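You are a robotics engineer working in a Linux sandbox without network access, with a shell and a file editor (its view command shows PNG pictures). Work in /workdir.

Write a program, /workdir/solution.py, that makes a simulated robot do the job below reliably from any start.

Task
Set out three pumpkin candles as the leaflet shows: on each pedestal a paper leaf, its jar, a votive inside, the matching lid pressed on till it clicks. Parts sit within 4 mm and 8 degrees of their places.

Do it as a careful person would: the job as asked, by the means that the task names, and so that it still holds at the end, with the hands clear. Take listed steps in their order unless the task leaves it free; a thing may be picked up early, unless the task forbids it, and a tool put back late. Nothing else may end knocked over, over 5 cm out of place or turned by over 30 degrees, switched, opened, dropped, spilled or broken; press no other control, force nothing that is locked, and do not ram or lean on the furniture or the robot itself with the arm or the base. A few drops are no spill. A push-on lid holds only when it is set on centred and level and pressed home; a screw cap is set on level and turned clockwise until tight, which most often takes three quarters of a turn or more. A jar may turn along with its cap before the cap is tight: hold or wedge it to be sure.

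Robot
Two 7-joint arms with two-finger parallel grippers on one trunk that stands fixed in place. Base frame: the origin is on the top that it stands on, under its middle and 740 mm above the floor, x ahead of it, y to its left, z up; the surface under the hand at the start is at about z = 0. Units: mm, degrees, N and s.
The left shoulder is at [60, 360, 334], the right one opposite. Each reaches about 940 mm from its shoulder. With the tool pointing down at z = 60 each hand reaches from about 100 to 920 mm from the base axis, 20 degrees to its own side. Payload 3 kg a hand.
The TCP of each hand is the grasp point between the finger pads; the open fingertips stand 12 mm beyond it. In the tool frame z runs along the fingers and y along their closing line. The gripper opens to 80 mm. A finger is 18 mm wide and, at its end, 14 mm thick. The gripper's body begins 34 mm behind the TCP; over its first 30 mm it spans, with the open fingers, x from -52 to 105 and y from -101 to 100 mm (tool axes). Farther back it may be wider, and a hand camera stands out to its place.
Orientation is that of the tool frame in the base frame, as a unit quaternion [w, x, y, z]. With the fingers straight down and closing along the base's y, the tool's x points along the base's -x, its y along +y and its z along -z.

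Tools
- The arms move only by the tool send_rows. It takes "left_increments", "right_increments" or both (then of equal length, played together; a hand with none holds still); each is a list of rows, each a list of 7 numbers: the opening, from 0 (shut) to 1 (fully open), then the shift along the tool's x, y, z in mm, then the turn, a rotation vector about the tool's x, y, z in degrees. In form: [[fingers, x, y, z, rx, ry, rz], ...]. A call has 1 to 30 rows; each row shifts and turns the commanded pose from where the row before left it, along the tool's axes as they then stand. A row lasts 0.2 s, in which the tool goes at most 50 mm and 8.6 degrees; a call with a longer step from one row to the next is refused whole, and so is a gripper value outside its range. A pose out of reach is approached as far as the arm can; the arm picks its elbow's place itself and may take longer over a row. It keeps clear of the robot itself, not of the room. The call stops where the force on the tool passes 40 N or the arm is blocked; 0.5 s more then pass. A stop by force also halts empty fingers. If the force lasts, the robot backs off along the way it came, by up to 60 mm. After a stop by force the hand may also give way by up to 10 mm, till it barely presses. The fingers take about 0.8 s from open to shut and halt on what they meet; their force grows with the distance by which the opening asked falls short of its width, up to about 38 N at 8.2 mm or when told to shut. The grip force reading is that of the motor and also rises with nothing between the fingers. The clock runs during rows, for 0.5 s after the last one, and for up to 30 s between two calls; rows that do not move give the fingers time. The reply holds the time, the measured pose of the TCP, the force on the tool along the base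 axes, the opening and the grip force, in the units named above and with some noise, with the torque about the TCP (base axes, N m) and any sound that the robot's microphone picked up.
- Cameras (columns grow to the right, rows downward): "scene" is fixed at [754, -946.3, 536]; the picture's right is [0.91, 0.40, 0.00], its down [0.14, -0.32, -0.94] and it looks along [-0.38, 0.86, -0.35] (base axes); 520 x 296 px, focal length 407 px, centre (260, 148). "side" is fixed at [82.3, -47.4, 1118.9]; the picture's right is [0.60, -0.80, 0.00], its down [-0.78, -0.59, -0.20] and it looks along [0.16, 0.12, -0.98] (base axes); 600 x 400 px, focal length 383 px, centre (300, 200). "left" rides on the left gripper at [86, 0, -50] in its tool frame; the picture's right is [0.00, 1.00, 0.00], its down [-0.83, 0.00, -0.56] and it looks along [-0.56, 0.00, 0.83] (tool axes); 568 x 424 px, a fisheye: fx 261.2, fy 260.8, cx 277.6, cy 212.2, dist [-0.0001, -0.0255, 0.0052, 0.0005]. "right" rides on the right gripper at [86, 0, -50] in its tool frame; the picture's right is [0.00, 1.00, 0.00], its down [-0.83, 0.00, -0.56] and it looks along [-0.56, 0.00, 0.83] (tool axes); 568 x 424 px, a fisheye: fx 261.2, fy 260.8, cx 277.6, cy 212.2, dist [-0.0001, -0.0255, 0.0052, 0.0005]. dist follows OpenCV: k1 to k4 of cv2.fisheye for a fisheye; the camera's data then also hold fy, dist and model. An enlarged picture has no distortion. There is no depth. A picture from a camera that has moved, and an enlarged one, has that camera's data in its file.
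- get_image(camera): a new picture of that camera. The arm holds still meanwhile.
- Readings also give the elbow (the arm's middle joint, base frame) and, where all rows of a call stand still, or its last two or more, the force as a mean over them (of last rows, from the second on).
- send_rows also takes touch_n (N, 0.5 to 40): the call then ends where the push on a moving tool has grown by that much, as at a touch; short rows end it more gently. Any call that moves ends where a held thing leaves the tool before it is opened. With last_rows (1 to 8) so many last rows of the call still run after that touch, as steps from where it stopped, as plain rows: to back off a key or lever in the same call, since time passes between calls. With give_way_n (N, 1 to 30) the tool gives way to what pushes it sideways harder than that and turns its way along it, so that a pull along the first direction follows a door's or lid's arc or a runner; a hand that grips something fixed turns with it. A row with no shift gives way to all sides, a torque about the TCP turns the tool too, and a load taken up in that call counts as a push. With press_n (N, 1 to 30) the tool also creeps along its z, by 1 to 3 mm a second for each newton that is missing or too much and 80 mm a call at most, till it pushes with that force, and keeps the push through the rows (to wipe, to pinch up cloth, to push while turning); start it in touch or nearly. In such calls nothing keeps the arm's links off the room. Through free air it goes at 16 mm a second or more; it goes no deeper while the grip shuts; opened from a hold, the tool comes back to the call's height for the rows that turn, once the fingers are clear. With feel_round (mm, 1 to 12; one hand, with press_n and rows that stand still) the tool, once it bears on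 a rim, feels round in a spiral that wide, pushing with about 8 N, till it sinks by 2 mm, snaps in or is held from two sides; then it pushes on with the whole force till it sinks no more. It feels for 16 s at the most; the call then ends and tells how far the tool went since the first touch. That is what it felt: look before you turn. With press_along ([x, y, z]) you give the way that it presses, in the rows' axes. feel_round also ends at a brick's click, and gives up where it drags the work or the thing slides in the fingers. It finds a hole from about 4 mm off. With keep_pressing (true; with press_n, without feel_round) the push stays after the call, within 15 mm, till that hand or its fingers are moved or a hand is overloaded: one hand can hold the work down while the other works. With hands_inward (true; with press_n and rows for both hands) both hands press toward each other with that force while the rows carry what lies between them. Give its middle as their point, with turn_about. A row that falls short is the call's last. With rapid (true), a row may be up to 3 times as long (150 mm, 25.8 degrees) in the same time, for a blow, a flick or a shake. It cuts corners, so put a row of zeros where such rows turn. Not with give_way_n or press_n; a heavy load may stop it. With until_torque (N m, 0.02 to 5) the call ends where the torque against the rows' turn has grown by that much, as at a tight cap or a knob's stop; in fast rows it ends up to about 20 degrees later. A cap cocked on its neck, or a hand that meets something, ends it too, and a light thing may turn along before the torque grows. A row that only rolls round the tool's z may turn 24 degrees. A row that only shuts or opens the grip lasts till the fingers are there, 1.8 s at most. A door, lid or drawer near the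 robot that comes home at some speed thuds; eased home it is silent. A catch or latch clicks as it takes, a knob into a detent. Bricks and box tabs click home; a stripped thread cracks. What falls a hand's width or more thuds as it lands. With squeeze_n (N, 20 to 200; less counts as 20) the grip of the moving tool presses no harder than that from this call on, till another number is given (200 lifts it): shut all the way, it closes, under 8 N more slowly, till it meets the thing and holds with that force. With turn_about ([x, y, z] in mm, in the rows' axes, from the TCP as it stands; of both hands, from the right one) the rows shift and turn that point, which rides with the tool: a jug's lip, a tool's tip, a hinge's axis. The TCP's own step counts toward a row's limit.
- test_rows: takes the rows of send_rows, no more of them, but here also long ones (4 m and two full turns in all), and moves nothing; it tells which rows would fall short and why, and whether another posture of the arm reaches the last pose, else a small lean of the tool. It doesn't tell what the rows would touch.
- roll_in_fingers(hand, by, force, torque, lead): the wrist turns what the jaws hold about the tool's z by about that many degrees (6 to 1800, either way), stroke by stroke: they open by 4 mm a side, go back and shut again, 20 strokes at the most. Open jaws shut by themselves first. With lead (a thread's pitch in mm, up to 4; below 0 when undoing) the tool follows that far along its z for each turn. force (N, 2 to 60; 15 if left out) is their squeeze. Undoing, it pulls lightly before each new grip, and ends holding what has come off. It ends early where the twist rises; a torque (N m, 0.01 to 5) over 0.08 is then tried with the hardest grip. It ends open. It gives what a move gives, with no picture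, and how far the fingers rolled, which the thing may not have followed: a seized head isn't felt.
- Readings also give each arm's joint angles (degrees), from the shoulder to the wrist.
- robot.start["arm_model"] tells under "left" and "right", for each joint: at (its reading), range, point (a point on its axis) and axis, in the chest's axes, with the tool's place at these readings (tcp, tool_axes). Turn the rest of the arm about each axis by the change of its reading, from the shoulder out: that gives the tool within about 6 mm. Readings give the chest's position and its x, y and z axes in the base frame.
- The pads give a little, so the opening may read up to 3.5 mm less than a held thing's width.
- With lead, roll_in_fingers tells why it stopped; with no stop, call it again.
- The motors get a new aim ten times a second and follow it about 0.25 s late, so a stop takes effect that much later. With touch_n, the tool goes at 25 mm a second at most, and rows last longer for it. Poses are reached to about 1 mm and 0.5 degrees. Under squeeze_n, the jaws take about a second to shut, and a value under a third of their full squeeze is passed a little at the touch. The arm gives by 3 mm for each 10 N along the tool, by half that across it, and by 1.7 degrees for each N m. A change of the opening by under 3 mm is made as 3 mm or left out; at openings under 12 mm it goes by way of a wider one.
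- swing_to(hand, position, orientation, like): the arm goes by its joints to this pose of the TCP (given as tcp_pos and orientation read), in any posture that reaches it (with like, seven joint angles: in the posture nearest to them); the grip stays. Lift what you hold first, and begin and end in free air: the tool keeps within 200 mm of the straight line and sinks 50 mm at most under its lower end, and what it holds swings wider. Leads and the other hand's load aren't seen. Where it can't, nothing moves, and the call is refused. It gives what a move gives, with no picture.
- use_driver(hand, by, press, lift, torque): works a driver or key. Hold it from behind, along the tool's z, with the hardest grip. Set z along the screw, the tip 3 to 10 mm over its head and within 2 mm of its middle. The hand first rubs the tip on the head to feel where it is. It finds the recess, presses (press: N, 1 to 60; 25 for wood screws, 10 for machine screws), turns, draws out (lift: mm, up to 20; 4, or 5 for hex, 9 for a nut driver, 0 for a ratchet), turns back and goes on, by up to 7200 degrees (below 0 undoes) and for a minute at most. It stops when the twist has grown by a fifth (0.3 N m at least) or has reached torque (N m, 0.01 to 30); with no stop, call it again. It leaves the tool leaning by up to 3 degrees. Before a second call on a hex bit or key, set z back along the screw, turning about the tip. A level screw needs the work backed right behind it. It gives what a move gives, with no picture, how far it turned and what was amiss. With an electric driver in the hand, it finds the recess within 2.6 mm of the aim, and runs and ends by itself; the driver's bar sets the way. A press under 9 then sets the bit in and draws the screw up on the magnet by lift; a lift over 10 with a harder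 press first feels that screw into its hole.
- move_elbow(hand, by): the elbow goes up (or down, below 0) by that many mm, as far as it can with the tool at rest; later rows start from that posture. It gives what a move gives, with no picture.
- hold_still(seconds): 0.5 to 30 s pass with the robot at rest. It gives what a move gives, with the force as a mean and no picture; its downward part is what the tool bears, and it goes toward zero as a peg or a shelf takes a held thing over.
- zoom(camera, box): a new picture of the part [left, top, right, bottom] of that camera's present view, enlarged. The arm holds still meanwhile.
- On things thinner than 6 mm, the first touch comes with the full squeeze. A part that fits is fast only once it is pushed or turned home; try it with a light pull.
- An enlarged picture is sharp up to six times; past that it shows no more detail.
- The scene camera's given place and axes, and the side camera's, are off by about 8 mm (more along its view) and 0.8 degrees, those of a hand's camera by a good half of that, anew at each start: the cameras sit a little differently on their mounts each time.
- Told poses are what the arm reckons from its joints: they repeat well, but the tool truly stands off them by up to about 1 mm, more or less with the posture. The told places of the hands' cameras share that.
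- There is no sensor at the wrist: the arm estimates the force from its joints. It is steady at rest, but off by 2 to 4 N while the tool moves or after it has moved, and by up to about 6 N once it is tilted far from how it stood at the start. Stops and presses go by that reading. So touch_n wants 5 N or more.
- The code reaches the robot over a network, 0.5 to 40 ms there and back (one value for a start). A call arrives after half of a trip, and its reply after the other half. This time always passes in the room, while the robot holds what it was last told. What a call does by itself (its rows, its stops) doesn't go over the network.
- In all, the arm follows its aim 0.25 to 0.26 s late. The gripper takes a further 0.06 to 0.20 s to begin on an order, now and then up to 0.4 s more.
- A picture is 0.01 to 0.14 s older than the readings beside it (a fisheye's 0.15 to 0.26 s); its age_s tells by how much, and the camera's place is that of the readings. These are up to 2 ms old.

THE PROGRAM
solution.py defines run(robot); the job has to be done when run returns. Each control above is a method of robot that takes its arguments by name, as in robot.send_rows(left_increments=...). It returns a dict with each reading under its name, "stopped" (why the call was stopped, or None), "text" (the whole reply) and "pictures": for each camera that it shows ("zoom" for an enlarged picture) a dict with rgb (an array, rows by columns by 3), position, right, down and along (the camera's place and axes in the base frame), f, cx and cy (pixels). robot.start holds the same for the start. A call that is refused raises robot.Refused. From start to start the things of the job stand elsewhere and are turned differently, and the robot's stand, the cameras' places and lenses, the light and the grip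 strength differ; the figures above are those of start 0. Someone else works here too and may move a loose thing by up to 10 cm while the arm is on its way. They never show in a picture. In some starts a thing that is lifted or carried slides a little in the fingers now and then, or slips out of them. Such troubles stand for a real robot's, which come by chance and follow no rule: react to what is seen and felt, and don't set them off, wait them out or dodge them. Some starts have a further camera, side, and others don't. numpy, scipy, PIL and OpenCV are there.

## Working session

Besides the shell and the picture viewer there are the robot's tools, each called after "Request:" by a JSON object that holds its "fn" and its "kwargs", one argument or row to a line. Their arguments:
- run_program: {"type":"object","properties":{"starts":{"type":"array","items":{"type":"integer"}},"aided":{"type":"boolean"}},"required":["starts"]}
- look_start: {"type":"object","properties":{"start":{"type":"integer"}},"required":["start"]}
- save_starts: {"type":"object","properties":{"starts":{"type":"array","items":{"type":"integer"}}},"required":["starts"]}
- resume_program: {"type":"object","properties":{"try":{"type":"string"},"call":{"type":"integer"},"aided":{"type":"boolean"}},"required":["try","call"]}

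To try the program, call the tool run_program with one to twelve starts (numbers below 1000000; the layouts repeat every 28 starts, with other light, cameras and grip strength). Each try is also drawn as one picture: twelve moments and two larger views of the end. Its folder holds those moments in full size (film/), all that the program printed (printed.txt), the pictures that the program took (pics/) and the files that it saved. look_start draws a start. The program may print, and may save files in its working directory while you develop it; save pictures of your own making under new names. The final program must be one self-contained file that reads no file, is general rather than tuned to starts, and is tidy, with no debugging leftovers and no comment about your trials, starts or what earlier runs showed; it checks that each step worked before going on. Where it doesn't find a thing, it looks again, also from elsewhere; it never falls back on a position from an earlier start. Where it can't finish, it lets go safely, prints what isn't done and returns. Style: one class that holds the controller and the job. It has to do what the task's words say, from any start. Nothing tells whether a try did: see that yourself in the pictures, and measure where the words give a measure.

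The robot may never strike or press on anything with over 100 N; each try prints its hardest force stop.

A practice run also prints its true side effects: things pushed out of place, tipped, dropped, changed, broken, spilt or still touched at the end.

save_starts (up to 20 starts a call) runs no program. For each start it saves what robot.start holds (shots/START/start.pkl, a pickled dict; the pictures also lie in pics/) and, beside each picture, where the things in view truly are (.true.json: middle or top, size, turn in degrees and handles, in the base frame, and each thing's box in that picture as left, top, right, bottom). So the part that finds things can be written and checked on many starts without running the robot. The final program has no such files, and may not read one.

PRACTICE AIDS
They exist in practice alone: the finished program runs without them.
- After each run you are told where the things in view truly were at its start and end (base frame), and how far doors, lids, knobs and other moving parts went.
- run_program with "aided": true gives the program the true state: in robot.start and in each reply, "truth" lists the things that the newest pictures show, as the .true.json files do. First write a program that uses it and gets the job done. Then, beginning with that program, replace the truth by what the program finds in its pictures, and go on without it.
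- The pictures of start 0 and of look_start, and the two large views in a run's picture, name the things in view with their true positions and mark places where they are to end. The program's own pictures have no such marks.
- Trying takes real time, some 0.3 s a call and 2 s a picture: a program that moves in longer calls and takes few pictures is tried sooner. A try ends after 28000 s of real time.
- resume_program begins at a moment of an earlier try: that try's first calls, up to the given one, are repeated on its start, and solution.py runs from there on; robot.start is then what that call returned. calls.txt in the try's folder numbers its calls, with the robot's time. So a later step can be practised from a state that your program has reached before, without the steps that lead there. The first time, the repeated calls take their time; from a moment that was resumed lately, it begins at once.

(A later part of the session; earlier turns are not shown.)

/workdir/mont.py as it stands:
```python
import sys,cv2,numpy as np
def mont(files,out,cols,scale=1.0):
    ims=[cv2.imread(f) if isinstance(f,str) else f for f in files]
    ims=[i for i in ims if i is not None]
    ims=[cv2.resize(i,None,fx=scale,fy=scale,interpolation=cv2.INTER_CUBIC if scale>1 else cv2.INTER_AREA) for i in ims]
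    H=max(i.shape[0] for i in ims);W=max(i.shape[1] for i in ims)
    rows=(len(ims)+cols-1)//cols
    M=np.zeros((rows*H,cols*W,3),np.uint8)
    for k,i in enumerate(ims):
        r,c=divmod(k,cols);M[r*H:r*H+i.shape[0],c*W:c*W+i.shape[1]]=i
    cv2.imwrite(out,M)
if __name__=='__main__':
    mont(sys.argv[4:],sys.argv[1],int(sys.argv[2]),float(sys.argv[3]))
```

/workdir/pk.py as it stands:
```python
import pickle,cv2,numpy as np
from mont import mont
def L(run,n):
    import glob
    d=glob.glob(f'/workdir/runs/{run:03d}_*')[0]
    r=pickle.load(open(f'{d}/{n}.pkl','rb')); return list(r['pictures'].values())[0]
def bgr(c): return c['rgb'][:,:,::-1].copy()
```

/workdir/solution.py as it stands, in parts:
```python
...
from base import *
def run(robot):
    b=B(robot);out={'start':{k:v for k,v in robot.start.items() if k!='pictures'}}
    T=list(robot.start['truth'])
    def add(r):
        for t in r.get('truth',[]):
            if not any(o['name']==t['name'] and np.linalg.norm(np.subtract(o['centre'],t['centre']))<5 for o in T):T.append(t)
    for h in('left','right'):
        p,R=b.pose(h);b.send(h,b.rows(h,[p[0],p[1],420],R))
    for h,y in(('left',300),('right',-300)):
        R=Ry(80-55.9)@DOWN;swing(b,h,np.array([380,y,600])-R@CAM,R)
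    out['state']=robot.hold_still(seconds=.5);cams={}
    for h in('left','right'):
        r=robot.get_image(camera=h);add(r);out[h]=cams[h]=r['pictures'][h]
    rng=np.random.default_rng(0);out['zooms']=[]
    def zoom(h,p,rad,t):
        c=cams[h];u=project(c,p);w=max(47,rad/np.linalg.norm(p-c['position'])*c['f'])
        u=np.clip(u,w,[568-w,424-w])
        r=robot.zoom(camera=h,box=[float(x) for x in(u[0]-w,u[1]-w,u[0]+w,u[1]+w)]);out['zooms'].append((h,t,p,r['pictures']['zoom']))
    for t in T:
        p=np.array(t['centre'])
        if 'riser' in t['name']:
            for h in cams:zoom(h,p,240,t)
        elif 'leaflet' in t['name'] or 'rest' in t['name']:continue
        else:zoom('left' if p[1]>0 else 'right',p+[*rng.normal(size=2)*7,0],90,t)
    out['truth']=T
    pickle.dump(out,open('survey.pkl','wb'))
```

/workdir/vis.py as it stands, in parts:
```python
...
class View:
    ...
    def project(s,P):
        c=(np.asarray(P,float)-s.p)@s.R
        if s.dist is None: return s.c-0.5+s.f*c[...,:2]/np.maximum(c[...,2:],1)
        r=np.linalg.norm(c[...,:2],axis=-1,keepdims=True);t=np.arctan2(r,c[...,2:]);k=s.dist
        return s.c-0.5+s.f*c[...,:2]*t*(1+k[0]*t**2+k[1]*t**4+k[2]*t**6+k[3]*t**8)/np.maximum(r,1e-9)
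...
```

Request:
{"fn": "run_program", "kwargs": {
  "starts": [4,10,19],
  "aided": true
}}

```text
start 4: the program ran to its end; ended at 7 s after 21 calls; force stops 0; side effects: none; picture: runs/009_start4/film.png
truly, at the start (base frame, mm): grey candle riser middle [335.0, 156.0, 38.0], turned -88.0 degrees; red maple paper leaf middle [521.0, 489.0, 23.0], turned -81.0 degrees; white pumpkin jar middle [194.0, 316.0, 29.0], turned -70.0 degrees; votive candle middle [332.0, -124.0, 19.0], turned -72.0 degrees; orange oak paper leaf middle [113.0, 518.0, 24.0], turned -63.0 degrees; blue pumpkin jar middle [172.0, 196.0, 24.0], turned -48.0 degrees; votive candle middle [144.0, -40.0, 19.0], turned 28.0 degrees; green birch paper leaf middle [350.0, 482.0, 26.0], turned -105.0 degrees; orange pumpkin jar middle [202.0, 88.0, 24.0], turned 112.0 degrees; votive candle middle [241.0, -271.0, 19.0], turned 112.0 degrees; white jar lid middle [409.0, -205.0, 25.0], turned -34.0 degrees; blue jar lid middle [454.0, 37.0, 25.0], turned -39.0 degrees; orange jar lid middle [586.0, -223.0, 25.0], turned 161.0 degrees; candle leaflet middle [641.0, 156.0, 133.0], turned -101.0 degrees
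truly, at the end (base frame, mm): grey candle riser middle [335.0, 156.0, 38.0], turned -88.0 degrees; red maple paper leaf middle [521.0, 489.0, 23.0], turned -81.0 degrees; white pumpkin jar middle [194.0, 316.0, 29.0], turned -70.0 degrees; votive candle middle [332.0, -124.0, 19.0], turned -72.0 degrees; orange oak paper leaf middle [113.0, 518.0, 24.0], turned -63.0 degrees; blue pumpkin jar middle [172.0, 196.0, 24.0], turned -48.0 degrees; votive candle middle [144.0, -40.0, 19.0], turned 28.0 degrees; green birch paper leaf middle [350.0, 482.0, 26.0], turned -105.0 degrees; orange pumpkin jar middle [202.0, 88.0, 24.0], turned 112.0 degrees; votive candle middle [241.0, -271.0, 19.0], turned 112.0 degrees; white jar lid middle [409.0, -205.0, 25.0], turned -34.0 degrees; blue jar lid middle [454.0, 37.0, 25.0], turned -39.0 degrees; orange jar lid middle [586.0, -223.0, 25.0], turned 161.0 degrees
left swing [438.1 300.  519.2] err [-0.1 -0.2 -0.3] 0.23 like [  3. -14.   3. 104.   4. 114.   7.] 0.0 q [3.2, -14.3, 3.3, 104.2, 3.7, 114.0, 7.3] t 3.8 None
right swing [ 438.1 -300.   519.2] err [-0.2  0.1 -0.2] 0.35 like [  3. -14.   3. 104.   4. 114.   7.] 0.0 q [1.7, -14.6, 4.6, 104.4, 4.0, 113.7, 6.9] t 5.5 None

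start 10: the program ran to its end; ended at 7 s after 21 calls; force stops 0; side effects: none; picture: runs/009_start10/film.png
truly, at the start (base frame, mm): grey candle riser middle [323.0, -106.0, 38.0], turned -89.0 degrees; red maple paper leaf middle [383.0, 204.0, 30.0], turned -82.0 degrees; white pumpkin jar middle [192.0, -345.0, 24.0], turned -109.0 degrees; votive candle middle [172.0, -168.0, 19.0], turned -25.0 degrees; orange oak paper leaf middle [57.0, 200.0, 25.0], turned -120.0 degrees; blue pumpkin jar middle [145.0, -69.0, 24.0], turned -135.0 degrees; votive candle middle [530.0, -390.0, 19.0], turned 130.0 degrees; green birch paper leaf middle [250.0, 193.0, 30.0], turned -84.0 degrees; orange pumpkin jar middle [101.0, 21.0, 24.0], turned -179.0 degrees; votive candle middle [450.0, -551.0, 19.0], turned 19.0 degrees; white jar lid middle [131.0, -480.0, 25.0], turned -164.0 degrees; blue jar lid middle [333.0, -557.0, 25.0], turned -106.0 degrees; orange jar lid middle [350.0, -423.0, 25.0], turned 55.0 degrees; candle leaflet middle [679.0, -110.0, 133.0], turned -91.0 degrees
truly, at the end (base frame, mm): grey candle riser middle [323.0, -106.0, 38.0], turned -89.0 degrees; red maple paper leaf middle [383.0, 204.0, 30.0], turned -82.0 degrees; white pumpkin jar middle [192.0, -345.0, 24.0], turned -109.0 degrees; votive candle middle [172.0, -168.0, 19.0], turned -25.0 degrees; orange oak paper leaf middle [57.0, 200.0, 25.0], turned -120.0 degrees; blue pumpkin jar middle [145.0, -69.0, 24.0], turned -135.0 degrees; votive candle middle [530.0, -390.0, 19.0], turned 130.0 degrees; green birch paper leaf middle [250.0, 193.0, 30.0], turned -84.0 degrees; orange pumpkin jar middle [101.0, 21.0, 24.0], turned -179.0 degrees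; votive candle middle [450.0, -551.0, 19.0], turned 19.0 degrees; white jar lid middle [131.0, -480.0, 25.0], turned -164.0 degrees; blue jar lid middle [333.0, -557.0, 25.0], turned -106.0 degrees; orange jar lid middle [350.0, -423.0, 25.0], turned 55.0 degrees
left swing [438.1 300.  519.2] err [-0.7  0.3  0.2] 0.16 like [  3. -14.   3. 104.   4. 114.   7.] 0.0 q [4.1, -14.3, 2.6, 104.2, 3.6, 114.1, 7.1] t 4.5 None
right swing [ 438.1 -300.   519.2] err [-0.2  0.4  0.4] 0.18 like [  3. -14.   3. 104.   4. 114.   7.] 0.0 q [3.8, -14.3, 2.9, 104.1, 3.5, 114.0, 7.4] t 6.2 None

start 19: the program ran to its end; ended at 8 s after 21 calls; force stops 0; side effects: none; picture: runs/009_start19/film.png
truly, at the start (base frame, mm): grey candle riser middle [217.0, 241.0, 38.0], turned -87.0 degrees; red maple paper leaf middle [517.0, 612.0, 24.0], turned 145.0 degrees; white pumpkin jar middle [132.0, -129.0, 24.0], turned 64.0 degrees; votive candle middle [416.0, -189.0, 19.0], turned -120.0 degrees; orange oak paper leaf middle [106.0, 518.0, 22.0], turned -9.0 degrees; blue pumpkin jar middle [364.0, 301.0, 24.0], turned 113.0 degrees; votive candle middle [415.0, -53.0, 19.0], turned 84.0 degrees; green birch paper leaf middle [319.0, 584.0, 26.0], turned 96.0 degrees; orange pumpkin jar middle [63.0, 208.0, 24.0], turned 177.0 degrees; votive candle middle [79.0, 50.0, 19.0], turned -99.0 degrees; white jar lid middle [333.0, -86.0, 25.0], turned 55.0 degrees; blue jar lid middle [179.0, -234.0, 25.0], turned 137.0 degrees; orange jar lid middle [360.0, 77.0, 25.0], turned 40.0 degrees; candle leaflet middle [556.0, 217.0, 133.0], turned -89.0 degrees; leaf rest middle [329.0, 539.0, 8.0], turned -80.0 degrees
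truly, at the end (base frame, mm): grey candle riser middle [217.0, 241.0, 38.0], turned -87.0 degrees; red maple paper leaf middle [517.0, 612.0, 24.0], turned 145.0 degrees; white pumpkin jar middle [132.0, -129.0, 24.0], turned 64.0 degrees; votive candle middle [416.0, -189.0, 19.0], turned -120.0 degrees; orange oak paper leaf middle [106.0, 518.0, 22.0], turned -9.0 degrees; blue pumpkin jar middle [364.0, 301.0, 24.0], turned 113.0 degrees; votive candle middle [415.0, -53.0, 19.0], turned 84.0 degrees; green birch paper leaf middle [319.0, 584.0, 26.0], turned 96.0 degrees; orange pumpkin jar middle [63.0, 208.0, 24.0], turned 177.0 degrees; votive candle middle [79.0, 50.0, 19.0], turned -99.0 degrees; white jar lid middle [333.0, -86.0, 25.0], turned 55.0 degrees; blue jar lid middle [179.0, -234.0, 25.0], turned 137.0 degrees; orange jar lid middle [360.0, 77.0, 25.0], turned 40.0 degrees
left swing [438.1 300.  519.2] err [ 0.5 -0.2 -0.5] 0.26 like [  3. -14.   3. 104.   4. 114.   7.] 0.0 q [4.7, -14.2, 2.1, 104.1, 3.4, 114.0, 7.5] t 4.0 None
right swing [ 438.1 -300.   519.2] err [-0.6 -0.1  0.2] 0.23 like [  3. -14.   3. 104.   4. 114.   7.] 0.0 q [3.0, -14.5, 3.5, 104.3, 3.8, 113.9, 7.0] t 5.8 None
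```

```bash
ls /workdir/runs
```

```text
003_start7
004_start0
005_start0
006_start0
007_start20
008_start25
009_start10
009_start19
009_start4
```

```bash
cd /workdir && python -c "
from pk import *
S=[pickle.load(open(f'runs/009_start{s}/survey.pkl','rb')) for s in (4,10,19)]
mont([bgr(d[h]) for h in('left','right') for d in S],'v/a.png',3,0.9)
mont([bgr(z[3]) for d in S[:2] for z in d['zooms']],'v/b.png',7,0.38)
"
```

```text
(no output)
```

View /workdir/v/a.png

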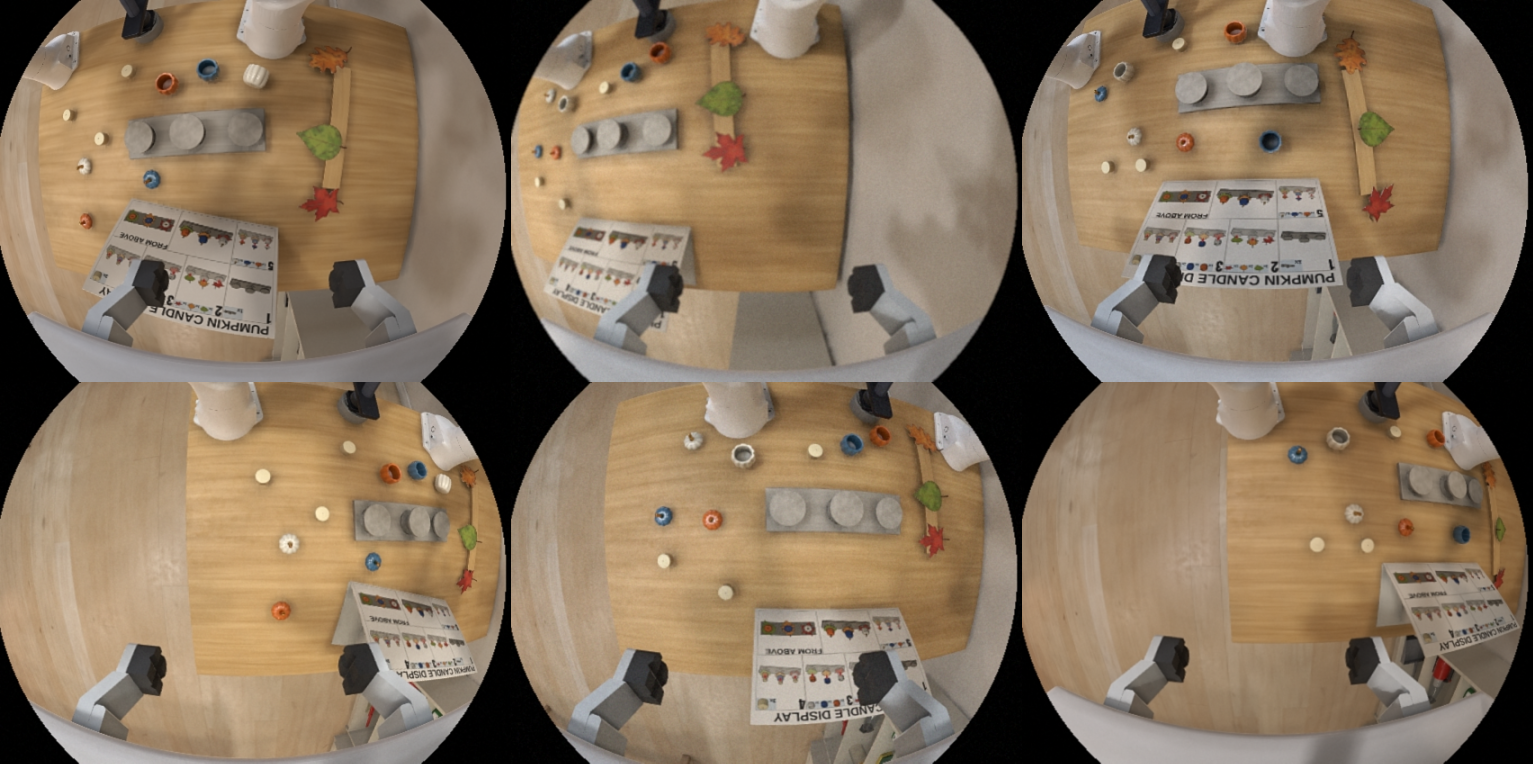

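View /workdir/v/b.png

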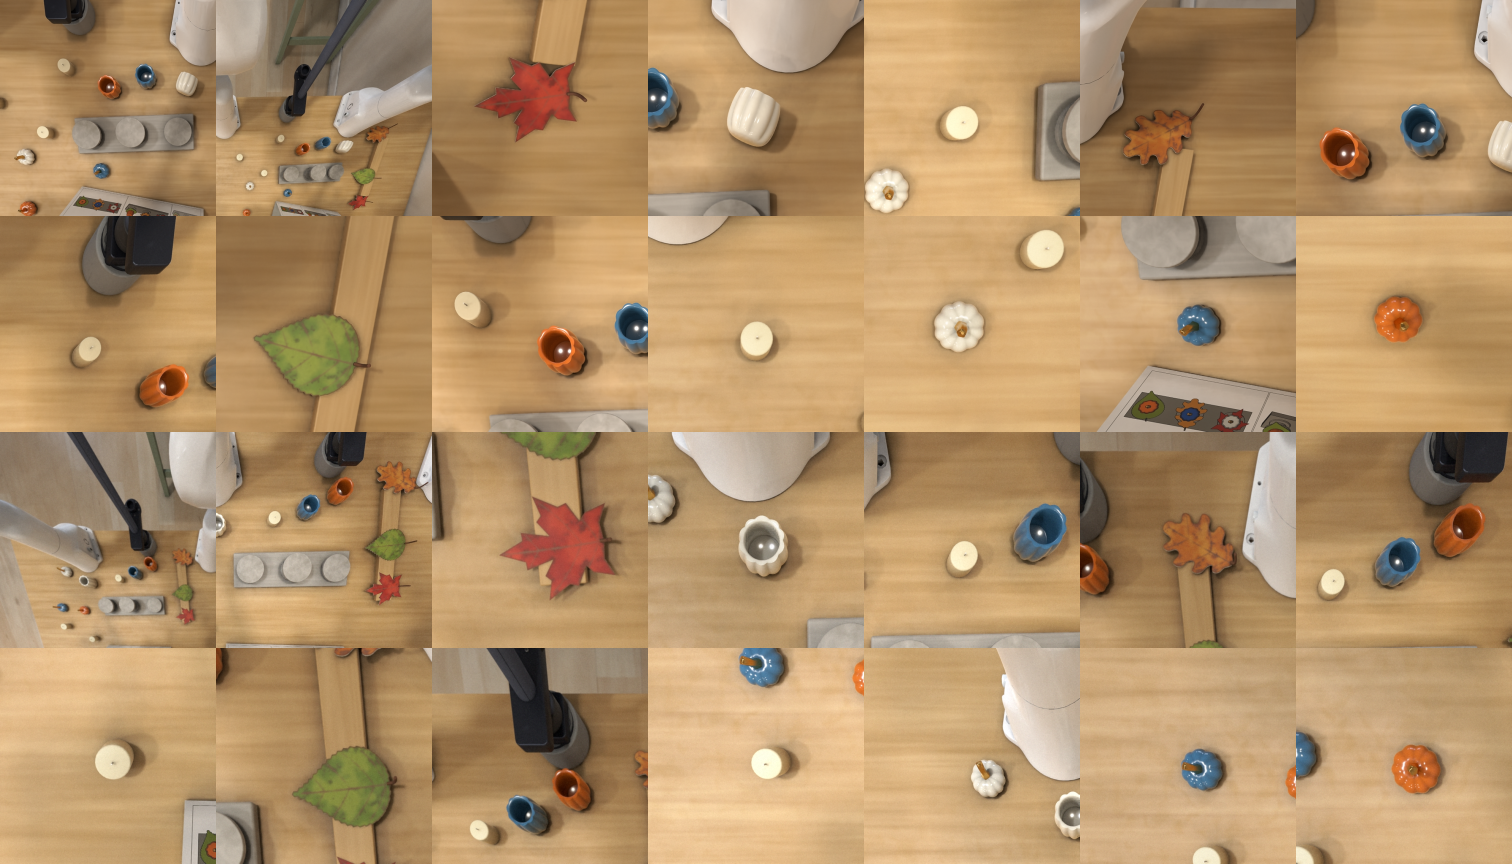

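```bash
cd /workdir && sed -i 's/^def run(robot):/import base; base.print=lambda *a:None\ndef run(robot):/' solution.py
```

```text
(no output)
```

Request:
{"fn": "run_program", "kwargs": {
  "starts": [28,31,34,35,37,39,40,43,45,48,51,54],
  "aided": true
}}

```text
start 28: the program ran to its end; ended at 7 s after 21 calls; force stops 0; side effects: none; picture: runs/010_start28/film.png
truly, at the start (base frame, mm): grey candle riser middle [307.0, 115.0, 38.0], turned -82.0 degrees; red maple paper leaf middle [457.0, 587.0, 25.0], turned 130.0 degrees; white pumpkin jar middle [160.0, 246.0, 24.0], turned 56.0 degrees; votive candle middle [123.0, 124.0, 19.0], turned 7.0 degrees; orange oak paper leaf middle [88.0, 584.0, 23.0], turned 135.0 degrees; blue pumpkin jar middle [526.0, -145.0, 24.0], turned 133.0 degrees; votive candle middle [156.0, -117.0, 19.0], turned -82.0 degrees; green birch paper leaf middle [210.0, 399.0, 14.0], turned -90.0 degrees; orange pumpkin jar middle [430.0, 440.0, 24.0], turned 61.0 degrees; votive candle middle [296.0, -121.0, 19.0], turned 30.0 degrees; white jar lid middle [491.0, 211.0, 25.0], turned 132.0 degrees; blue jar lid middle [628.0, -141.0, 25.0], turned 16.0 degrees; orange jar lid middle [473.0, -10.0, 25.0], turned 5.0 degrees; candle leaflet middle [660.0, 176.0, 133.0], turned -94.0 degrees
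truly, at the end (base frame, mm): grey candle riser middle [307.0, 115.0, 38.0], turned -82.0 degrees; red maple paper leaf middle [457.0, 587.0, 25.0], turned 130.0 degrees; white pumpkin jar middle [160.0, 246.0, 24.0], turned 56.0 degrees; votive candle middle [123.0, 124.0, 19.0], turned 7.0 degrees; orange oak paper leaf middle [88.0, 584.0, 23.0], turned 135.0 degrees; blue pumpkin jar middle [526.0, -145.0, 24.0], turned 133.0 degrees; votive candle middle [156.0, -117.0, 19.0], turned -82.0 degrees; green birch paper leaf middle [210.0, 399.0, 14.0], turned -90.0 degrees; orange pumpkin jar middle [430.0, 440.0, 24.0], turned 61.0 degrees; votive candle middle [296.0, -121.0, 19.0], turned 30.0 degrees; white jar lid middle [491.0, 211.0, 25.0], turned 132.0 degrees; blue jar lid middle [628.0, -141.0, 25.0], turned 16.0 degrees; orange jar lid middle [473.0, -10.0, 25.0], turned 5.0 degrees

start 31: the program ran to its end; ended at 8 s after 21 calls; force stops 0; side effects: none; picture: runs/010_start31/film.png
truly, at the start (base frame, mm): grey candle riser middle [389.0, 186.0, 38.0], turned 81.0 degrees; red maple paper leaf middle [649.0, 500.0, 27.0], turned 16.0 degrees; white pumpkin jar middle [280.0, -68.0, 24.0], turned -98.0 degrees; votive candle middle [146.0, -63.0, 19.0], turned 23.0 degrees; orange oak paper leaf middle [292.0, 486.0, 28.0], turned -111.0 degrees; blue pumpkin jar middle [134.0, 16.0, 24.0], turned 176.0 degrees; votive candle middle [249.0, 245.0, 19.0], turned 144.0 degrees; green birch paper leaf middle [467.0, 472.0, 30.0], turned -93.0 degrees; orange pumpkin jar middle [135.0, 220.0, 24.0], turned -59.0 degrees; votive candle middle [297.0, -167.0, 19.0], turned -78.0 degrees; white jar lid middle [410.0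, -77.0, 25.0], turned -83.0 degrees; blue jar lid middle [512.0, -173.0, 25.0], turned 173.0 degrees; orange jar lid middle [345.0, -293.0, 25.0], turned 165.0 degrees; candle leaflet middle [671.0, 103.0, 133.0], turned -93.0 degrees; leaf rest middle [471.0, 477.0, 8.0], turned -95.0 degrees
truly, at the end (base frame, mm): grey candle riser middle [389.0, 186.0, 38.0], turned 81.0 degrees; red maple paper leaf middle [649.0, 500.0, 27.0], turned 16.0 degrees; white pumpkin jar middle [280.0, -68.0, 24.0], turned -98.0 degrees; votive candle middle [146.0, -63.0, 19.0], turned 23.0 degrees; orange oak paper leaf middle [292.0, 486.0, 28.0], turned -111.0 degrees; blue pumpkin jar middle [134.0, 16.0, 24.0], turned 176.0 degrees; votive candle middle [249.0, 245.0, 19.0], turned 144.0 degrees; green birch paper leaf middle [467.0, 472.0, 30.0], turned -93.0 degrees; orange pumpkin jar middle [135.0, 220.0, 24.0], turned -59.0 degrees; votive candle middle [297.0, -167.0, 19.0], turned -78.0 degrees; white jar lid middle [410.0, -77.0, 25.0], turned -83.0 degrees; blue jar lid middle [512.0, -173.0, 25.0], turned 173.0 degrees; orange jar lid middle [345.0, -293.0, 25.0], turned 165.0 degrees

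start 34: the program ran to its end; ended at 8 s after 21 calls; force stops 0; side effects: none; picture: runs/010_start34/film.png
truly, at the start (base frame, mm): grey candle riser middle [326.0, -119.0, 38.0], turned -86.0 degrees; red maple paper leaf middle [521.0, 223.0, 24.0], turned 14.0 degrees; white pumpkin jar middle [464.0, 12.0, 24.0], turned -105.0 degrees; votive candle middle [195.0, -292.0, 19.0], turned 72.0 degrees; orange oak paper leaf middle [126.0, 128.0, 22.0], turned 106.0 degrees; blue pumpkin jar middle [179.0, -191.0, 24.0], turned -32.0 degrees; votive candle middle [466.0, -313.0, 19.0], turned -45.0 degrees; green birch paper leaf middle [335.0, 267.0, 22.0], turned -9.0 degrees; orange pumpkin jar middle [189.0, -64.0, 24.0], turned 10.0 degrees; votive candle middle [461.0, -230.0, 19.0], turned 128.0 degrees; white jar lid middle [460.0, -133.0, 25.0], turned 116.0 degrees; blue jar lid middle [362.0, -396.0, 25.0], turned -144.0 degrees; orange jar lid middle [258.0, -385.0, 25.0], turned 128.0 degrees; candle leaflet middle [647.0, -125.0, 133.0], turned -89.0 degrees
truly, at the end (base frame, mm): grey candle riser middle [326.0, -119.0, 38.0], turned -86.0 degrees; red maple paper leaf middle [521.0, 223.0, 24.0], turned 14.0 degrees; white pumpkin jar middle [464.0, 12.0, 24.0], turned -105.0 degrees; votive candle middle [195.0, -292.0, 19.0], turned 72.0 degrees; orange oak paper leaf middle [126.0, 128.0, 22.0], turned 106.0 degrees; blue pumpkin jar middle [179.0, -191.0, 24.0], turned -32.0 degrees; votive candle middle [466.0, -313.0, 19.0], turned -45.0 degrees; green birch paper leaf middle [335.0, 267.0, 22.0], turned -9.0 degrees; orange pumpkin jar middle [189.0, -64.0, 24.0], turned 10.0 degrees; votive candle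 middle [461.0, -230.0, 19.0], turned 128.0 degrees; white jar lid middle [460.0, -133.0, 25.0], turned 116.0 degrees; blue jar lid middle [362.0, -396.0, 25.0], turned -144.0 degrees; orange jar lid middle [258.0, -385.0, 25.0], turned 128.0 degrees

start 35: the program ran to its end; ended at 7 s after 21 calls; force stops 0; side effects: none; picture: runs/010_start35/film.png
truly, at the start (base frame, mm): grey candle riser middle [348.0, -133.0, 38.0], turned -92.0 degrees; red maple paper leaf middle [479.0, 331.0, 22.0], turned 105.0 degrees; white pumpkin jar middle [490.0, -62.0, 24.0], turned -88.0 degrees; votive candle middle [213.0, -292.0, 19.0], turned -137.0 degrees; orange oak paper leaf middle [158.0, 140.0, 14.0], turned -125.0 degrees; blue pumpkin jar middle [89.0, -136.0, 24.0], turned 103.0 degrees; votive candle middle [268.0, -513.0, 19.0], turned 27.0 degrees; green birch paper leaf middle [320.0, 190.0, 26.0], turned 5.0 degrees; orange pumpkin jar middle [191.0, -17.0, 24.0], turned -7.0 degrees; votive candle middle [491.0, -317.0, 19.0], turned 135.0 degrees; white jar lid middle [455.0, -182.0, 25.0], turned -3.0 degrees; blue jar lid middle [215.0, -388.0, 25.0], turned 52.0 degrees; orange jar lid middle [376.0, -413.0, 25.0], turned -20.0 degrees; candle leaflet middle [673.0, -166.0, 133.0], turned -94.0 degrees
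truly, at the end (base frame, mm): grey candle riser middle [348.0, -133.0, 38.0], turned -92.0 degrees; red maple paper leaf middle [479.0, 331.0, 22.0], turned 105.0 degrees; white pumpkin jar middle [490.0, -62.0, 24.0], turned -88.0 degrees; votive candle middle [213.0, -292.0, 19.0], turned -137.0 degrees; orange oak paper leaf middle [158.0, 140.0, 14.0], turned -125.0 degrees; blue pumpkin jar middle [89.0, -136.0, 24.0], turned 103.0 degrees; votive candle middle [268.0, -513.0, 19.0], turned 27.0 degrees; green birch paper leaf middle [320.0, 190.0, 26.0], turned 5.0 degrees; orange pumpkin jar middle [191.0, -17.0, 24.0], turned -7.0 degrees; votive candle middle [491.0, -317.0, 19.0], turned 135.0 degrees; white jar lid middle [455.0, -182.0, 25.0], turned -3.0 degrees; blue jar lid middle [215.0, -388.0, 25.0], turned 52.0 degrees; orange jar lid middle [376.0, -413.0, 25.0], turned -20.0 degrees

start 37: the program ran to its end; ended at 8 s after 21 calls; force stops 0; side effects: none; picture: runs/010_start37/film.png
truly, at the start (base frame, mm): grey candle riser middle [297.0, 199.0, 38.0], turned -94.0 degrees; red maple paper leaf middle [536.0, 613.0, 23.0], turned 111.0 degrees; white pumpkin jar middle [267.0, 446.0, 24.0], turned 37.0 degrees; votive candle middle [453.0, -227.0, 19.0], turned 103.0 degrees; orange oak paper leaf middle [157.0, 690.0, 24.0], turned 94.0 degrees; blue pumpkin jar middle [272.0, -187.0, 24.0], turned -170.0 degrees; votive candle middle [419.0, 56.0, 19.0], turned -47.0 degrees; green birch paper leaf middle [318.0, 693.0, 14.0], turned -65.0 degrees; orange pumpkin jar middle [44.0, 196.0, 24.0], turned -41.0 degrees; votive candle middle [409.0, 198.0, 19.0], turned 16.0 degrees; white jar lid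 middle [37.0, 100.0, 25.0], turned -129.0 degrees; blue jar lid middle [396.0, -99.0, 25.0], turned -164.0 degrees; orange jar lid middle [291.0, -67.0, 25.0], turned 149.0 degrees; candle leaflet middle [597.0, 219.0, 133.0], turned -96.0 degrees; leaf rest middle [331.0, 600.0, 8.0], turned -98.0 degrees
truly, at the end (base frame, mm): grey candle riser middle [297.0, 199.0, 38.0], turned -94.0 degrees; red maple paper leaf middle [536.0, 613.0, 23.0], turned 111.0 degrees; white pumpkin jar middle [267.0, 446.0, 24.0], turned 37.0 degrees; votive candle middle [453.0, -227.0, 19.0], turned 103.0 degrees; orange oak paper leaf middle [157.0, 690.0, 24.0], turned 94.0 degrees; blue pumpkin jar middle [272.0, -187.0, 24.0], turned -170.0 degrees; votive candle middle [419.0, 56.0, 19.0], turned -47.0 degrees; green birch paper leaf middle [318.0, 693.0, 14.0], turned -65.0 degrees; orange pumpkin jar middle [44.0, 196.0, 24.0], turned -41.0 degrees; votive candle middle [409.0, 198.0, 19.0], turned 16.0 degrees; white jar lid middle [37.0, 100.0, 25.0], turned -129.0 degrees; blue jar lid middle [396.0, -99.0, 25.0], turned -164.0 degrees; orange jar lid middle [291.0, -67.0, 25.0], turned 149.0 degrees

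start 39: the program ran to its end; ended at 7 s after 21 calls; force stops 0; side effects: none; picture: runs/010_start39/film.png
truly, at the start (base frame, mm): grey candle riser middle [345.0, 80.0, 38.0], turned -90.0 degrees; red maple paper leaf middle [481.0, 98.0, 14.0], turned 7.0 degrees; white pumpkin jar middle [274.0, -210.0, 24.0], turned -79.0 degrees; votive candle middle [237.0, 179.0, 19.0], turned -62.0 degrees; orange oak paper leaf middle [309.0, 472.0, 23.0], turned -144.0 degrees; blue pumpkin jar middle [486.0, -70.0, 24.0], turned -99.0 degrees; votive candle middle [119.0, 86.0, 19.0], turned 129.0 degrees; green birch paper leaf middle [461.0, 358.0, 28.0], turned 82.0 degrees; orange pumpkin jar middle [508.0, 235.0, 24.0], turned 169.0 degrees; votive candle middle [217.0, 24.0, 19.0], turned -105.0 degrees; white jar lid middle [534.0, -279.0, 25.0], turned 25.0 degrees; blue jar lid middle [475.0, -166.0, 25.0], turned 13.0 degrees; orange jar lid middle [368.0, -263.0, 25.0], turned -46.0 degrees; leaf rest middle [460.0, 394.0, 8.0], turned -97.0 degrees; candle leaflet middle [672.0, 66.0, 133.0], turned -92.0 degrees
truly, at the end (base frame, mm): grey candle riser middle [345.0, 80.0, 38.0], turned -90.0 degrees; red maple paper leaf middle [481.0, 98.0, 14.0], turned 7.0 degrees; white pumpkin jar middle [274.0, -210.0, 24.0], turned -79.0 degrees; votive candle middle [237.0, 179.0, 19.0], turned -62.0 degrees; orange oak paper leaf middle [309.0, 472.0, 23.0], turned -144.0 degrees; blue pumpkin jar middle [486.0, -70.0, 24.0], turned -99.0 degrees; votive candle middle [119.0, 86.0, 19.0], turned 129.0 degrees; green birch paper leaf middle [461.0, 358.0, 28.0], turned 82.0 degrees; orange pumpkin jar middle [508.0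, 235.0, 24.0], turned 169.0 degrees; votive candle middle [217.0, 24.0, 19.0], turned -105.0 degrees; white jar lid middle [534.0, -279.0, 25.0], turned 25.0 degrees; blue jar lid middle [475.0, -166.0, 25.0], turned 13.0 degrees; orange jar lid middle [368.0, -263.0, 25.0], turned -46.0 degrees

start 40: the program ran to its end; ended at 7 s after 21 calls; force stops 0; side effects: none; picture: runs/010_start40/film.png
truly, at the start (base frame, mm): grey candle riser middle [366.0, 189.0, 38.0], turned -91.0 degrees; red maple paper leaf middle [575.0, 451.0, 32.0], turned 79.0 degrees; white pumpkin jar middle [158.0, 268.0, 24.0], turned 113.0 degrees; votive candle middle [223.0, -278.0, 19.0], turned -153.0 degrees; orange oak paper leaf middle [238.0, 585.0, 23.0], turned -88.0 degrees; blue pumpkin jar middle [193.0, 437.0, 24.0], turned -27.0 degrees; votive candle middle [192.0, 16.0, 19.0], turned -92.0 degrees; green birch paper leaf middle [418.0, 501.0, 30.0], turned -100.0 degrees; orange pumpkin jar middle [485.0, 194.0, 24.0], turned 41.0 degrees; votive candle middle [485.0, 59.0, 19.0], turned 51.0 degrees; white jar lid middle [302.0, -127.0, 25.0], turned 116.0 degrees; blue jar lid middle [448.0, -222.0, 25.0], turned 17.0 degrees; orange jar lid middle [469.0, -60.0, 25.0], turned -44.0 degrees; candle leaflet middle [649.0, 108.0, 133.0], turned -88.0 degrees; leaf rest middle [423.0, 505.0, 8.0], turned -102.0 degrees
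truly, at the end (base frame, mm): grey candle riser middle [366.0, 189.0, 38.0], turned -91.0 degrees; red maple paper leaf middle [575.0, 451.0, 32.0], turned 79.0 degrees; white pumpkin jar middle [158.0, 268.0, 24.0], turned 113.0 degrees; votive candle middle [223.0, -278.0, 19.0], turned -153.0 degrees; orange oak paper leaf middle [238.0, 585.0, 23.0], turned -88.0 degrees; blue pumpkin jar middle [193.0, 437.0, 24.0], turned -27.0 degrees; votive candle middle [192.0, 16.0, 19.0], turned -92.0 degrees; green birch paper leaf middle [418.0, 501.0, 30.0], turned -100.0 degrees; orange pumpkin jar middle [485.0, 194.0, 24.0], turned 41.0 degrees; votive candle middle [485.0, 59.0, 19.0], turned 51.0 degrees; white jar lid middle [302.0, -127.0, 25.0], turned 116.0 degrees; blue jar lid middle [448.0, -222.0, 25.0], turned 17.0 degrees; orange jar lid middle [469.0, -60.0, 25.0], turned -44.0 degrees

start 43: the program ran to its end; ended at 7 s after 21 calls; force stops 0; side effects: none; picture: runs/010_start43/film.png
truly, at the start (base frame, mm): grey candle riser middle [241.0, 177.0, 38.0], turned 85.0 degrees; red maple paper leaf middle [383.0, 609.0, 30.0], turned -168.0 degrees; white pumpkin jar middle [48.0, 206.0, 24.0], turned -96.0 degrees; votive candle middle [63.0, 82.0, 19.0], turned -162.0 degrees; orange oak paper leaf middle [70.0, 526.0, 26.0], turned 148.0 degrees; blue pumpkin jar middle [160.0, -185.0, 24.0], turned -102.0 degrees; votive candle middle [397.0, 288.0, 19.0], turned 93.0 degrees; green birch paper leaf middle [233.0, 595.0, 30.0], turned 106.0 degrees; orange pumpkin jar middle [412.0, 404.0, 24.0], turned 116.0 degrees; votive candle middle [378.0, -217.0, 19.0], turned 158.0 degrees; white jar lid middle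 [445.0, 158.0, 25.0], turned -7.0 degrees; blue jar lid middle [442.0, -81.0, 25.0], turned -76.0 degrees; orange jar lid middle [369.0, 16.0, 25.0], turned 167.0 degrees; candle leaflet middle [617.0, 234.0, 133.0], turned -85.0 degrees
truly, at the end (base frame, mm): grey candle riser middle [241.0, 177.0, 38.0], turned 85.0 degrees; red maple paper leaf middle [383.0, 609.0, 30.0], turned -168.0 degrees; white pumpkin jar middle [48.0, 206.0, 24.0], turned -96.0 degrees; votive candle middle [63.0, 82.0, 19.0], turned -162.0 degrees; orange oak paper leaf middle [70.0, 526.0, 26.0], turned 148.0 degrees; blue pumpkin jar middle [160.0, -185.0, 24.0], turned -102.0 degrees; votive candle middle [397.0, 288.0, 19.0], turned 93.0 degrees; green birch paper leaf middle [233.0, 595.0, 30.0], turned 106.0 degrees; orange pumpkin jar middle [412.0, 404.0, 24.0], turned 116.0 degrees; votive candle middle [378.0, -217.0, 19.0], turned 158.0 degrees; white jar lid middle [445.0, 158.0, 25.0], turned -7.0 degrees; blue jar lid middle [442.0, -81.0, 25.0], turned -76.0 degrees; orange jar lid middle [369.0, 16.0, 25.0], turned 167.0 degrees

start 45: the program ran to its end; ended at 7 s after 21 calls; force stops 0; side effects: none; picture: runs/010_start45/film.png
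truly, at the start (base frame, mm): grey candle riser middle [351.0, 273.0, 38.0], turned -90.0 degrees; red maple paper leaf middle [559.0, 636.0, 21.0], turned 13.0 degrees; white pumpkin jar middle [495.0, 217.0, 24.0], turned -126.0 degrees; votive candle middle [396.0, -195.0, 19.0], turned -147.0 degrees; orange oak paper leaf middle [235.0, 698.0, 22.0], turned 94.0 degrees; blue pumpkin jar middle [96.0, 197.0, 24.0], turned -157.0 degrees; votive candle middle [473.0, 105.0, 19.0], turned 122.0 degrees; green birch paper leaf middle [349.0, 592.0, 30.0], turned -96.0 degrees; orange pumpkin jar middle [202.0, 276.0, 24.0], turned 73.0 degrees; votive candle middle [502.0, -38.0, 19.0], turned 169.0 degrees; white jar lid middle [192.0, 25.0, 25.0], turned 6.0 degrees; blue jar lid middle [395.0, -105.0, 25.0], turned 12.0 degrees; orange jar lid middle [210.0, -130.0, 25.0], turned -103.0 degrees; candle leaflet middle [666.0, 220.0, 133.0], turned -88.0 degrees
truly, at the end (base frame, mm): grey candle riser middle [351.0, 273.0, 38.0], turned -90.0 degrees; red maple paper leaf middle [559.0, 636.0, 21.0], turned 13.0 degrees; white pumpkin jar middle [495.0, 217.0, 24.0], turned -126.0 degrees; votive candle middle [396.0, -195.0, 19.0], turned -147.0 degrees; orange oak paper leaf middle [235.0, 698.0, 22.0], turned 94.0 degrees; blue pumpkin jar middle [96.0, 197.0, 24.0], turned -157.0 degrees; votive candle middle [473.0, 105.0, 19.0], turned 122.0 degrees; green birch paper leaf middle [349.0, 592.0, 30.0], turned -96.0 degrees; orange pumpkin jar middle [202.0, 276.0, 24.0], turned 73.0 degrees; votive candle middle [502.0, -38.0, 19.0], turned 169.0 degrees; white jar lid middle [192.0, 25.0, 25.0], turned 6.0 degrees; blue jar lid middle [395.0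, -105.0, 25.0], turned 12.0 degrees; orange jar lid middle [210.0, -130.0, 25.0], turned -103.0 degrees

start 48: the program ran to its end; ended at 8 s after 21 calls; force stops 0; side effects: none; picture: runs/010_start48/film.png
truly, at the start (base frame, mm): grey candle riser middle [341.0, 187.0, 38.0], turned -90.0 degrees; red maple paper leaf middle [543.0, 497.0, 30.0], turned 10.0 degrees; white pumpkin jar middle [140.0, 179.0, 24.0], turned 21.0 degrees; votive candle middle [184.0, 54.0, 19.0], turned -81.0 degrees; orange oak paper leaf middle [311.0, 596.0, 14.0], turned -180.0 degrees; blue pumpkin jar middle [462.0, 9.0, 24.0], turned 76.0 degrees; votive candle middle [489.0, 184.0, 19.0], turned 41.0 degrees; green birch paper leaf middle [476.0, 342.0, 14.0], turned -81.0 degrees; orange pumpkin jar middle [190.0, 324.0, 24.0], turned -87.0 degrees; votive candle middle [474.0, -127.0, 19.0], turned -124.0 degrees; white jar lid middle [415.0, -208.0, 25.0], turned -33.0 degrees; blue jar lid middle [381.0, -87.0, 25.0], turned -174.0 degrees; orange jar lid middle [146.0, -118.0, 25.0], turned 30.0 degrees; candle leaflet middle [664.0, 92.0, 133.0], turned -88.0 degrees; leaf rest middle [427.0, 478.0, 8.0], turned -92.0 degrees
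truly, at the end (base frame, mm): grey candle riser middle [341.0, 187.0, 38.0], turned -90.0 degrees; red maple paper leaf middle [543.0, 497.0, 30.0], turned 10.0 degrees; white pumpkin jar middle [140.0, 179.0, 24.0], turned 21.0 degrees; votive candle middle [184.0, 54.0, 19.0], turned -81.0 degrees; orange oak paper leaf middle [311.0, 596.0, 14.0], turned -180.0 degrees; blue pumpkin jar middle [462.0, 9.0, 24.0], turned 76.0 degrees; votive candle middle [489.0, 184.0, 19.0], turned 41.0 degrees; green birch paper leaf middle [476.0, 342.0, 14.0], turned -81.0 degrees; orange pumpkin jar middle [190.0, 324.0, 24.0], turned -87.0 degrees; votive candle middle [474.0, -127.0, 19.0], turned -124.0 degrees; white jar lid middle [415.0, -208.0, 25.0], turned -33.0 degrees; blue jar lid middle [381.0, -87.0, 25.0], turned -174.0 degrees; orange jar lid middle [146.0, -118.0, 25.0], turned 30.0 degrees

start 51: the program ran to its end; ended at 8 s after 21 calls; force stops 0; side effects: none; picture: runs/010_start51/film.png
truly, at the start (base frame, mm): grey candle riser middle [295.0, -217.0, 38.0], turned 95.0 degrees; red maple paper leaf middle [488.0, 239.0, 28.0], turned -102.0 degrees; white pumpkin jar middle [462.0, -33.0, 24.0], turned -98.0 degrees; votive candle middle [503.0, -386.0, 19.0], turned 60.0 degrees; orange oak paper leaf middle [80.0, 192.0, 14.0], turned -77.0 degrees; blue pumpkin jar middle [149.0, -152.0, 24.0], turned 43.0 degrees; votive candle middle [434.0, -114.0, 19.0], turned -27.0 degrees; green birch paper leaf middle [247.0, 306.0, 24.0], turned 79.0 degrees; orange pumpkin jar middle [124.0, 13.0, 24.0], turned 154.0 degrees; votive candle middle [474.0, -186.0, 19.0], turned 136.0 degrees; white jar lid middle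 [378.0, -578.0, 25.0], turned 88.0 degrees; blue jar lid middle [622.0, -475.0, 25.0], turned -2.0 degrees; orange jar lid middle [401.0, -494.0, 25.0], turned -176.0 degrees; candle leaflet middle [656.0, -113.0, 133.0], turned -94.0 degrees
truly, at the end (base frame, mm): grey candle riser middle [295.0, -217.0, 38.0], turned 95.0 degrees; red maple paper leaf middle [488.0, 239.0, 28.0], turned -102.0 degrees; white pumpkin jar middle [462.0, -33.0, 24.0], turned -98.0 degrees; votive candle middle [503.0, -386.0, 19.0], turned 60.0 degrees; orange oak paper leaf middle [80.0, 192.0, 14.0], turned -77.0 degrees; blue pumpkin jar middle [149.0, -152.0, 24.0], turned 43.0 degrees; votive candle middle [434.0, -114.0, 19.0], turned -27.0 degrees; green birch paper leaf middle [247.0, 306.0, 24.0], turned 79.0 degrees; orange pumpkin jar middle [124.0, 13.0, 24.0], turned 154.0 degrees; votive candle middle [474.0, -186.0, 19.0], turned 136.0 degrees; white jar lid middle [378.0, -578.0, 25.0], turned 88.0 degrees; blue jar lid middle [622.0, -475.0, 25.0], turned -2.0 degrees; orange jar lid middle [401.0, -494.0, 25.0], turned -176.0 degrees

start 54: the program ran to its end; ended at 8 s after 21 calls; force stops 0; side effects: none; picture: runs/010_start54/film.png
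truly, at the start (base frame, mm): grey candle riser middle [313.0, 177.0, 38.0], turned -93.0 degrees; red maple paper leaf middle [656.0, 507.0, 25.0], turned 72.0 degrees; white pumpkin jar middle [145.0, -134.0, 24.0], turned 98.0 degrees; votive candle middle [182.0, 7.0, 19.0], turned 157.0 degrees; orange oak paper leaf middle [300.0, 538.0, 30.0], turned 0.0 degrees; blue pumpkin jar middle [455.0, 278.0, 24.0], turned 4.0 degrees; votive candle middle [443.0, 117.0, 19.0], turned -1.0 degrees; green birch paper leaf middle [495.0, 603.0, 14.0], turned -40.0 degrees; orange pumpkin jar middle [88.0, 93.0, 24.0], turned 126.0 degrees; votive candle middle [459.0, 182.0, 19.0], turned -129.0 degrees; white jar lid middle [485.0, -227.0, 25.0], turned 3.0 degrees; blue jar lid middle [556.0, -120.0, 25.0], turned 80.0 degrees; orange jar lid middle [396.0, -113.0, 25.0], turned -174.0 degrees; candle leaflet middle [674.0, 152.0, 133.0], turned -93.0 degrees; leaf rest middle [461.0, 504.0, 8.0], turned -95.0 degrees
truly, at the end (base frame, mm): grey candle riser middle [313.0, 177.0, 38.0], turned -93.0 degrees; red maple paper leaf middle [656.0, 507.0, 25.0], turned 72.0 degrees; white pumpkin jar middle [145.0, -134.0, 24.0], turned 98.0 degrees; votive candle middle [182.0, 7.0, 19.0], turned 157.0 degrees; orange oak paper leaf middle [300.0, 538.0, 30.0], turned 0.0 degrees; blue pumpkin jar middle [455.0, 278.0, 24.0], turned 4.0 degrees; votive candle middle [443.0, 117.0, 19.0], turned -1.0 degrees; green birch paper leaf middle [495.0, 603.0, 14.0], turned -40.0 degrees; orange pumpkin jar middle [88.0, 93.0, 24.0], turned 126.0 degrees; votive candle middle [459.0, 182.0, 19.0], turned -129.0 degrees; white jar lid middle [485.0, -227.0, 25.0],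 turned 3.0 degrees; blue jar lid middle [556.0, -120.0, 25.0], turned 80.0 degrees; orange jar lid middle [396.0, -113.0, 25.0], turned -174.0 degrees
```

```bash
cd /workdir && cat > sv.py <<'EOF'
import glob,pickle
def surveys():
    return [(int(d.split('start')[1].split('/')[0]),pickle.load(open(d,'rb'))) for d in sorted(glob.glob('/workdir/runs/*/survey.pkl'))]
EOF
cat > m_col.py <<'EOF'
from vis import *
from sv import *
from mont import mont
np.set_printoptions(suppress=True,precision=2,linewidth=200)
def feat(rgb):
    l=np.log(cv2.GaussianBlur(rgb,(0,0),1.2).astype(np.float32)+8)
    return np.dstack([l[...,0]-l[...,1],l[...,1]-l[...,2],l.mean(2)])
C={};ims=[]
for s,d in surveys():
    ref={}
    for h in('left','right'):
        v=View(d[h]);g=np.stack(np.meshgrid(np.arange(100,600,10),np.arange(-350,500,10),[0]),-1).reshape(-1,3)
        uv=v.project(g).astype(int);ok=(uv>=0).all(1)&(uv<[568,424]).all(1);F=feat(v.rgb)[uv[ok,1],uv[ok,0]];ref[h]=np.median(F,0)
        C.setdefault('table',[]).append(F[::5]-ref[h])
    print(s,ref['left'],ref['right'])
    for h,t,p,z in d['zooms']:
        v=View(z);c=np.array(t['centre']);n=t['name']
        r={'jar':20,'lid':18,'candle':11,'leaf':24,'riser':40}[n.split()[-1]]
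        P=np.random.default_rng(0).uniform(-1,1,(400,3));P=P[np.linalg.norm(P,axis=1)<1]*r*[1,1,.7]+c
        if 'leaf' in n or 'lid' in n:P[:,2]-=12
        uv=np.clip(v.project(P).astype(int),0,567);F=feat(v.rgb)[uv[:,1],uv[:,0]]-ref[h]
        k=n.split()[0]+(' leaf' if 'leaf' in n else '');C.setdefault(k,[]).append(F)
cols={'table':(80,160,200),'grey':(90,90,90),'white':(255,255,255),'votive':(0,255,255),'blue':(255,80,0),'orange':(0,120,255),'red leaf':(0,0,255),'green leaf':(0,255,0),'orange leaf':(255,0,255)}
A=np.zeros((800,800,3),np.uint8)+30;Bm=A.copy()
for k,c in cols.items():
    F=np.vstack(C[k]);print(k,np.percentile(F,[10,50,90],axis=0).T.ravel(), 'median spread',np.std([np.median(f,0) for f in C[k]],0))
    for f in F[np.random.permutation(len(F))[:3000]]:
        cv2.circle(A,(int(350+f[0]*400),int(300-f[1]*300)),1,c,-1);cv2.circle(Bm,(int(400+f[2]*200),int(300-f[1]*300)),1,c,-1)
mont([A,Bm],'v/a.png',2)
EOF
python m_col.py
```

```text
10 [0.2  0.34 4.92] [0.21 0.38 4.84]
19 [0.18 0.27 4.96] [0.23 0.38 4.8 ]
4 [0.21 0.34 4.9 ] [0.21 0.38 4.95]
28 [0.19 0.35 4.93] [0.18 0.34 4.91]
31 [0.2  0.33 4.97] [0.23 0.39 4.91]
34 [0.15 0.3  4.92] [0.22 0.38 4.84]
35 [0.17 0.34 4.85] [0.22 0.41 4.82]
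37 [0.21 0.34 4.97] [0.17 0.35 4.96]
39 [0.22 0.35 5.05] [0.2  0.38 4.77]
40 [0.21 0.34 4.97] [0.25 0.39 4.79]
43 [0.2  0.31 4.99] [0.21 0.35 5.03]
45 [0.19 0.32 4.93] [0.2  0.36 4.84]
48 [0.11 0.29 5.14] [0.17 0.36 4.85]
51 [0.17 0.32 4.92] [0.16 0.35 4.91]
54 [0.19 0.31 4.92] [0.17 0.31 4.87]
table [-0.14  0.    0.05 -0.24  0.    0.06 -0.29 -0.01  0.16] median spread [0.   0.   0.01]
grey [-0.16 -0.14 -0.13 -0.3  -0.26 -0.23 -0.35  0.16  0.34] median spread [0.01 0.02 0.14]
white [-0.18 -0.14 -0.03 -0.29 -0.23 -0.05 -0.43  0.19  0.57] median spread [0.02 0.04 0.33]
votive [-0.18 -0.13 -0.1  -0.22 -0.17 -0.11  0.26  0.47  0.63] median spread [0.03 0.04 0.13]
blue [-0.69 -0.51 -0.18 -0.61 -0.53 -0.24 -1.18 -0.38 -0.05] median spread [0.09 0.05 0.36]
orange [ 0.19  0.43  0.63 -0.07  0.4   0.86 -1.22 -0.44 -0.06] median spread [0.04 0.12 0.3 ]
red leaf [ 0.41  0.69  0.79 -0.19 -0.12 -0.04 -0.71 -0.55 -0.31] median spread [0.06 0.04 0.14]
green leaf [-0.28 -0.25 -0.18  0.28  0.39  0.48 -0.41 -0.23 -0.13] median spread [0.01 0.05 0.09]
orange leaf [ 0.2   0.28  0.35  0.22  0.36  0.45 -0.54 -0.31 -0.15] median spread [0.02 0.04 0.13]
```

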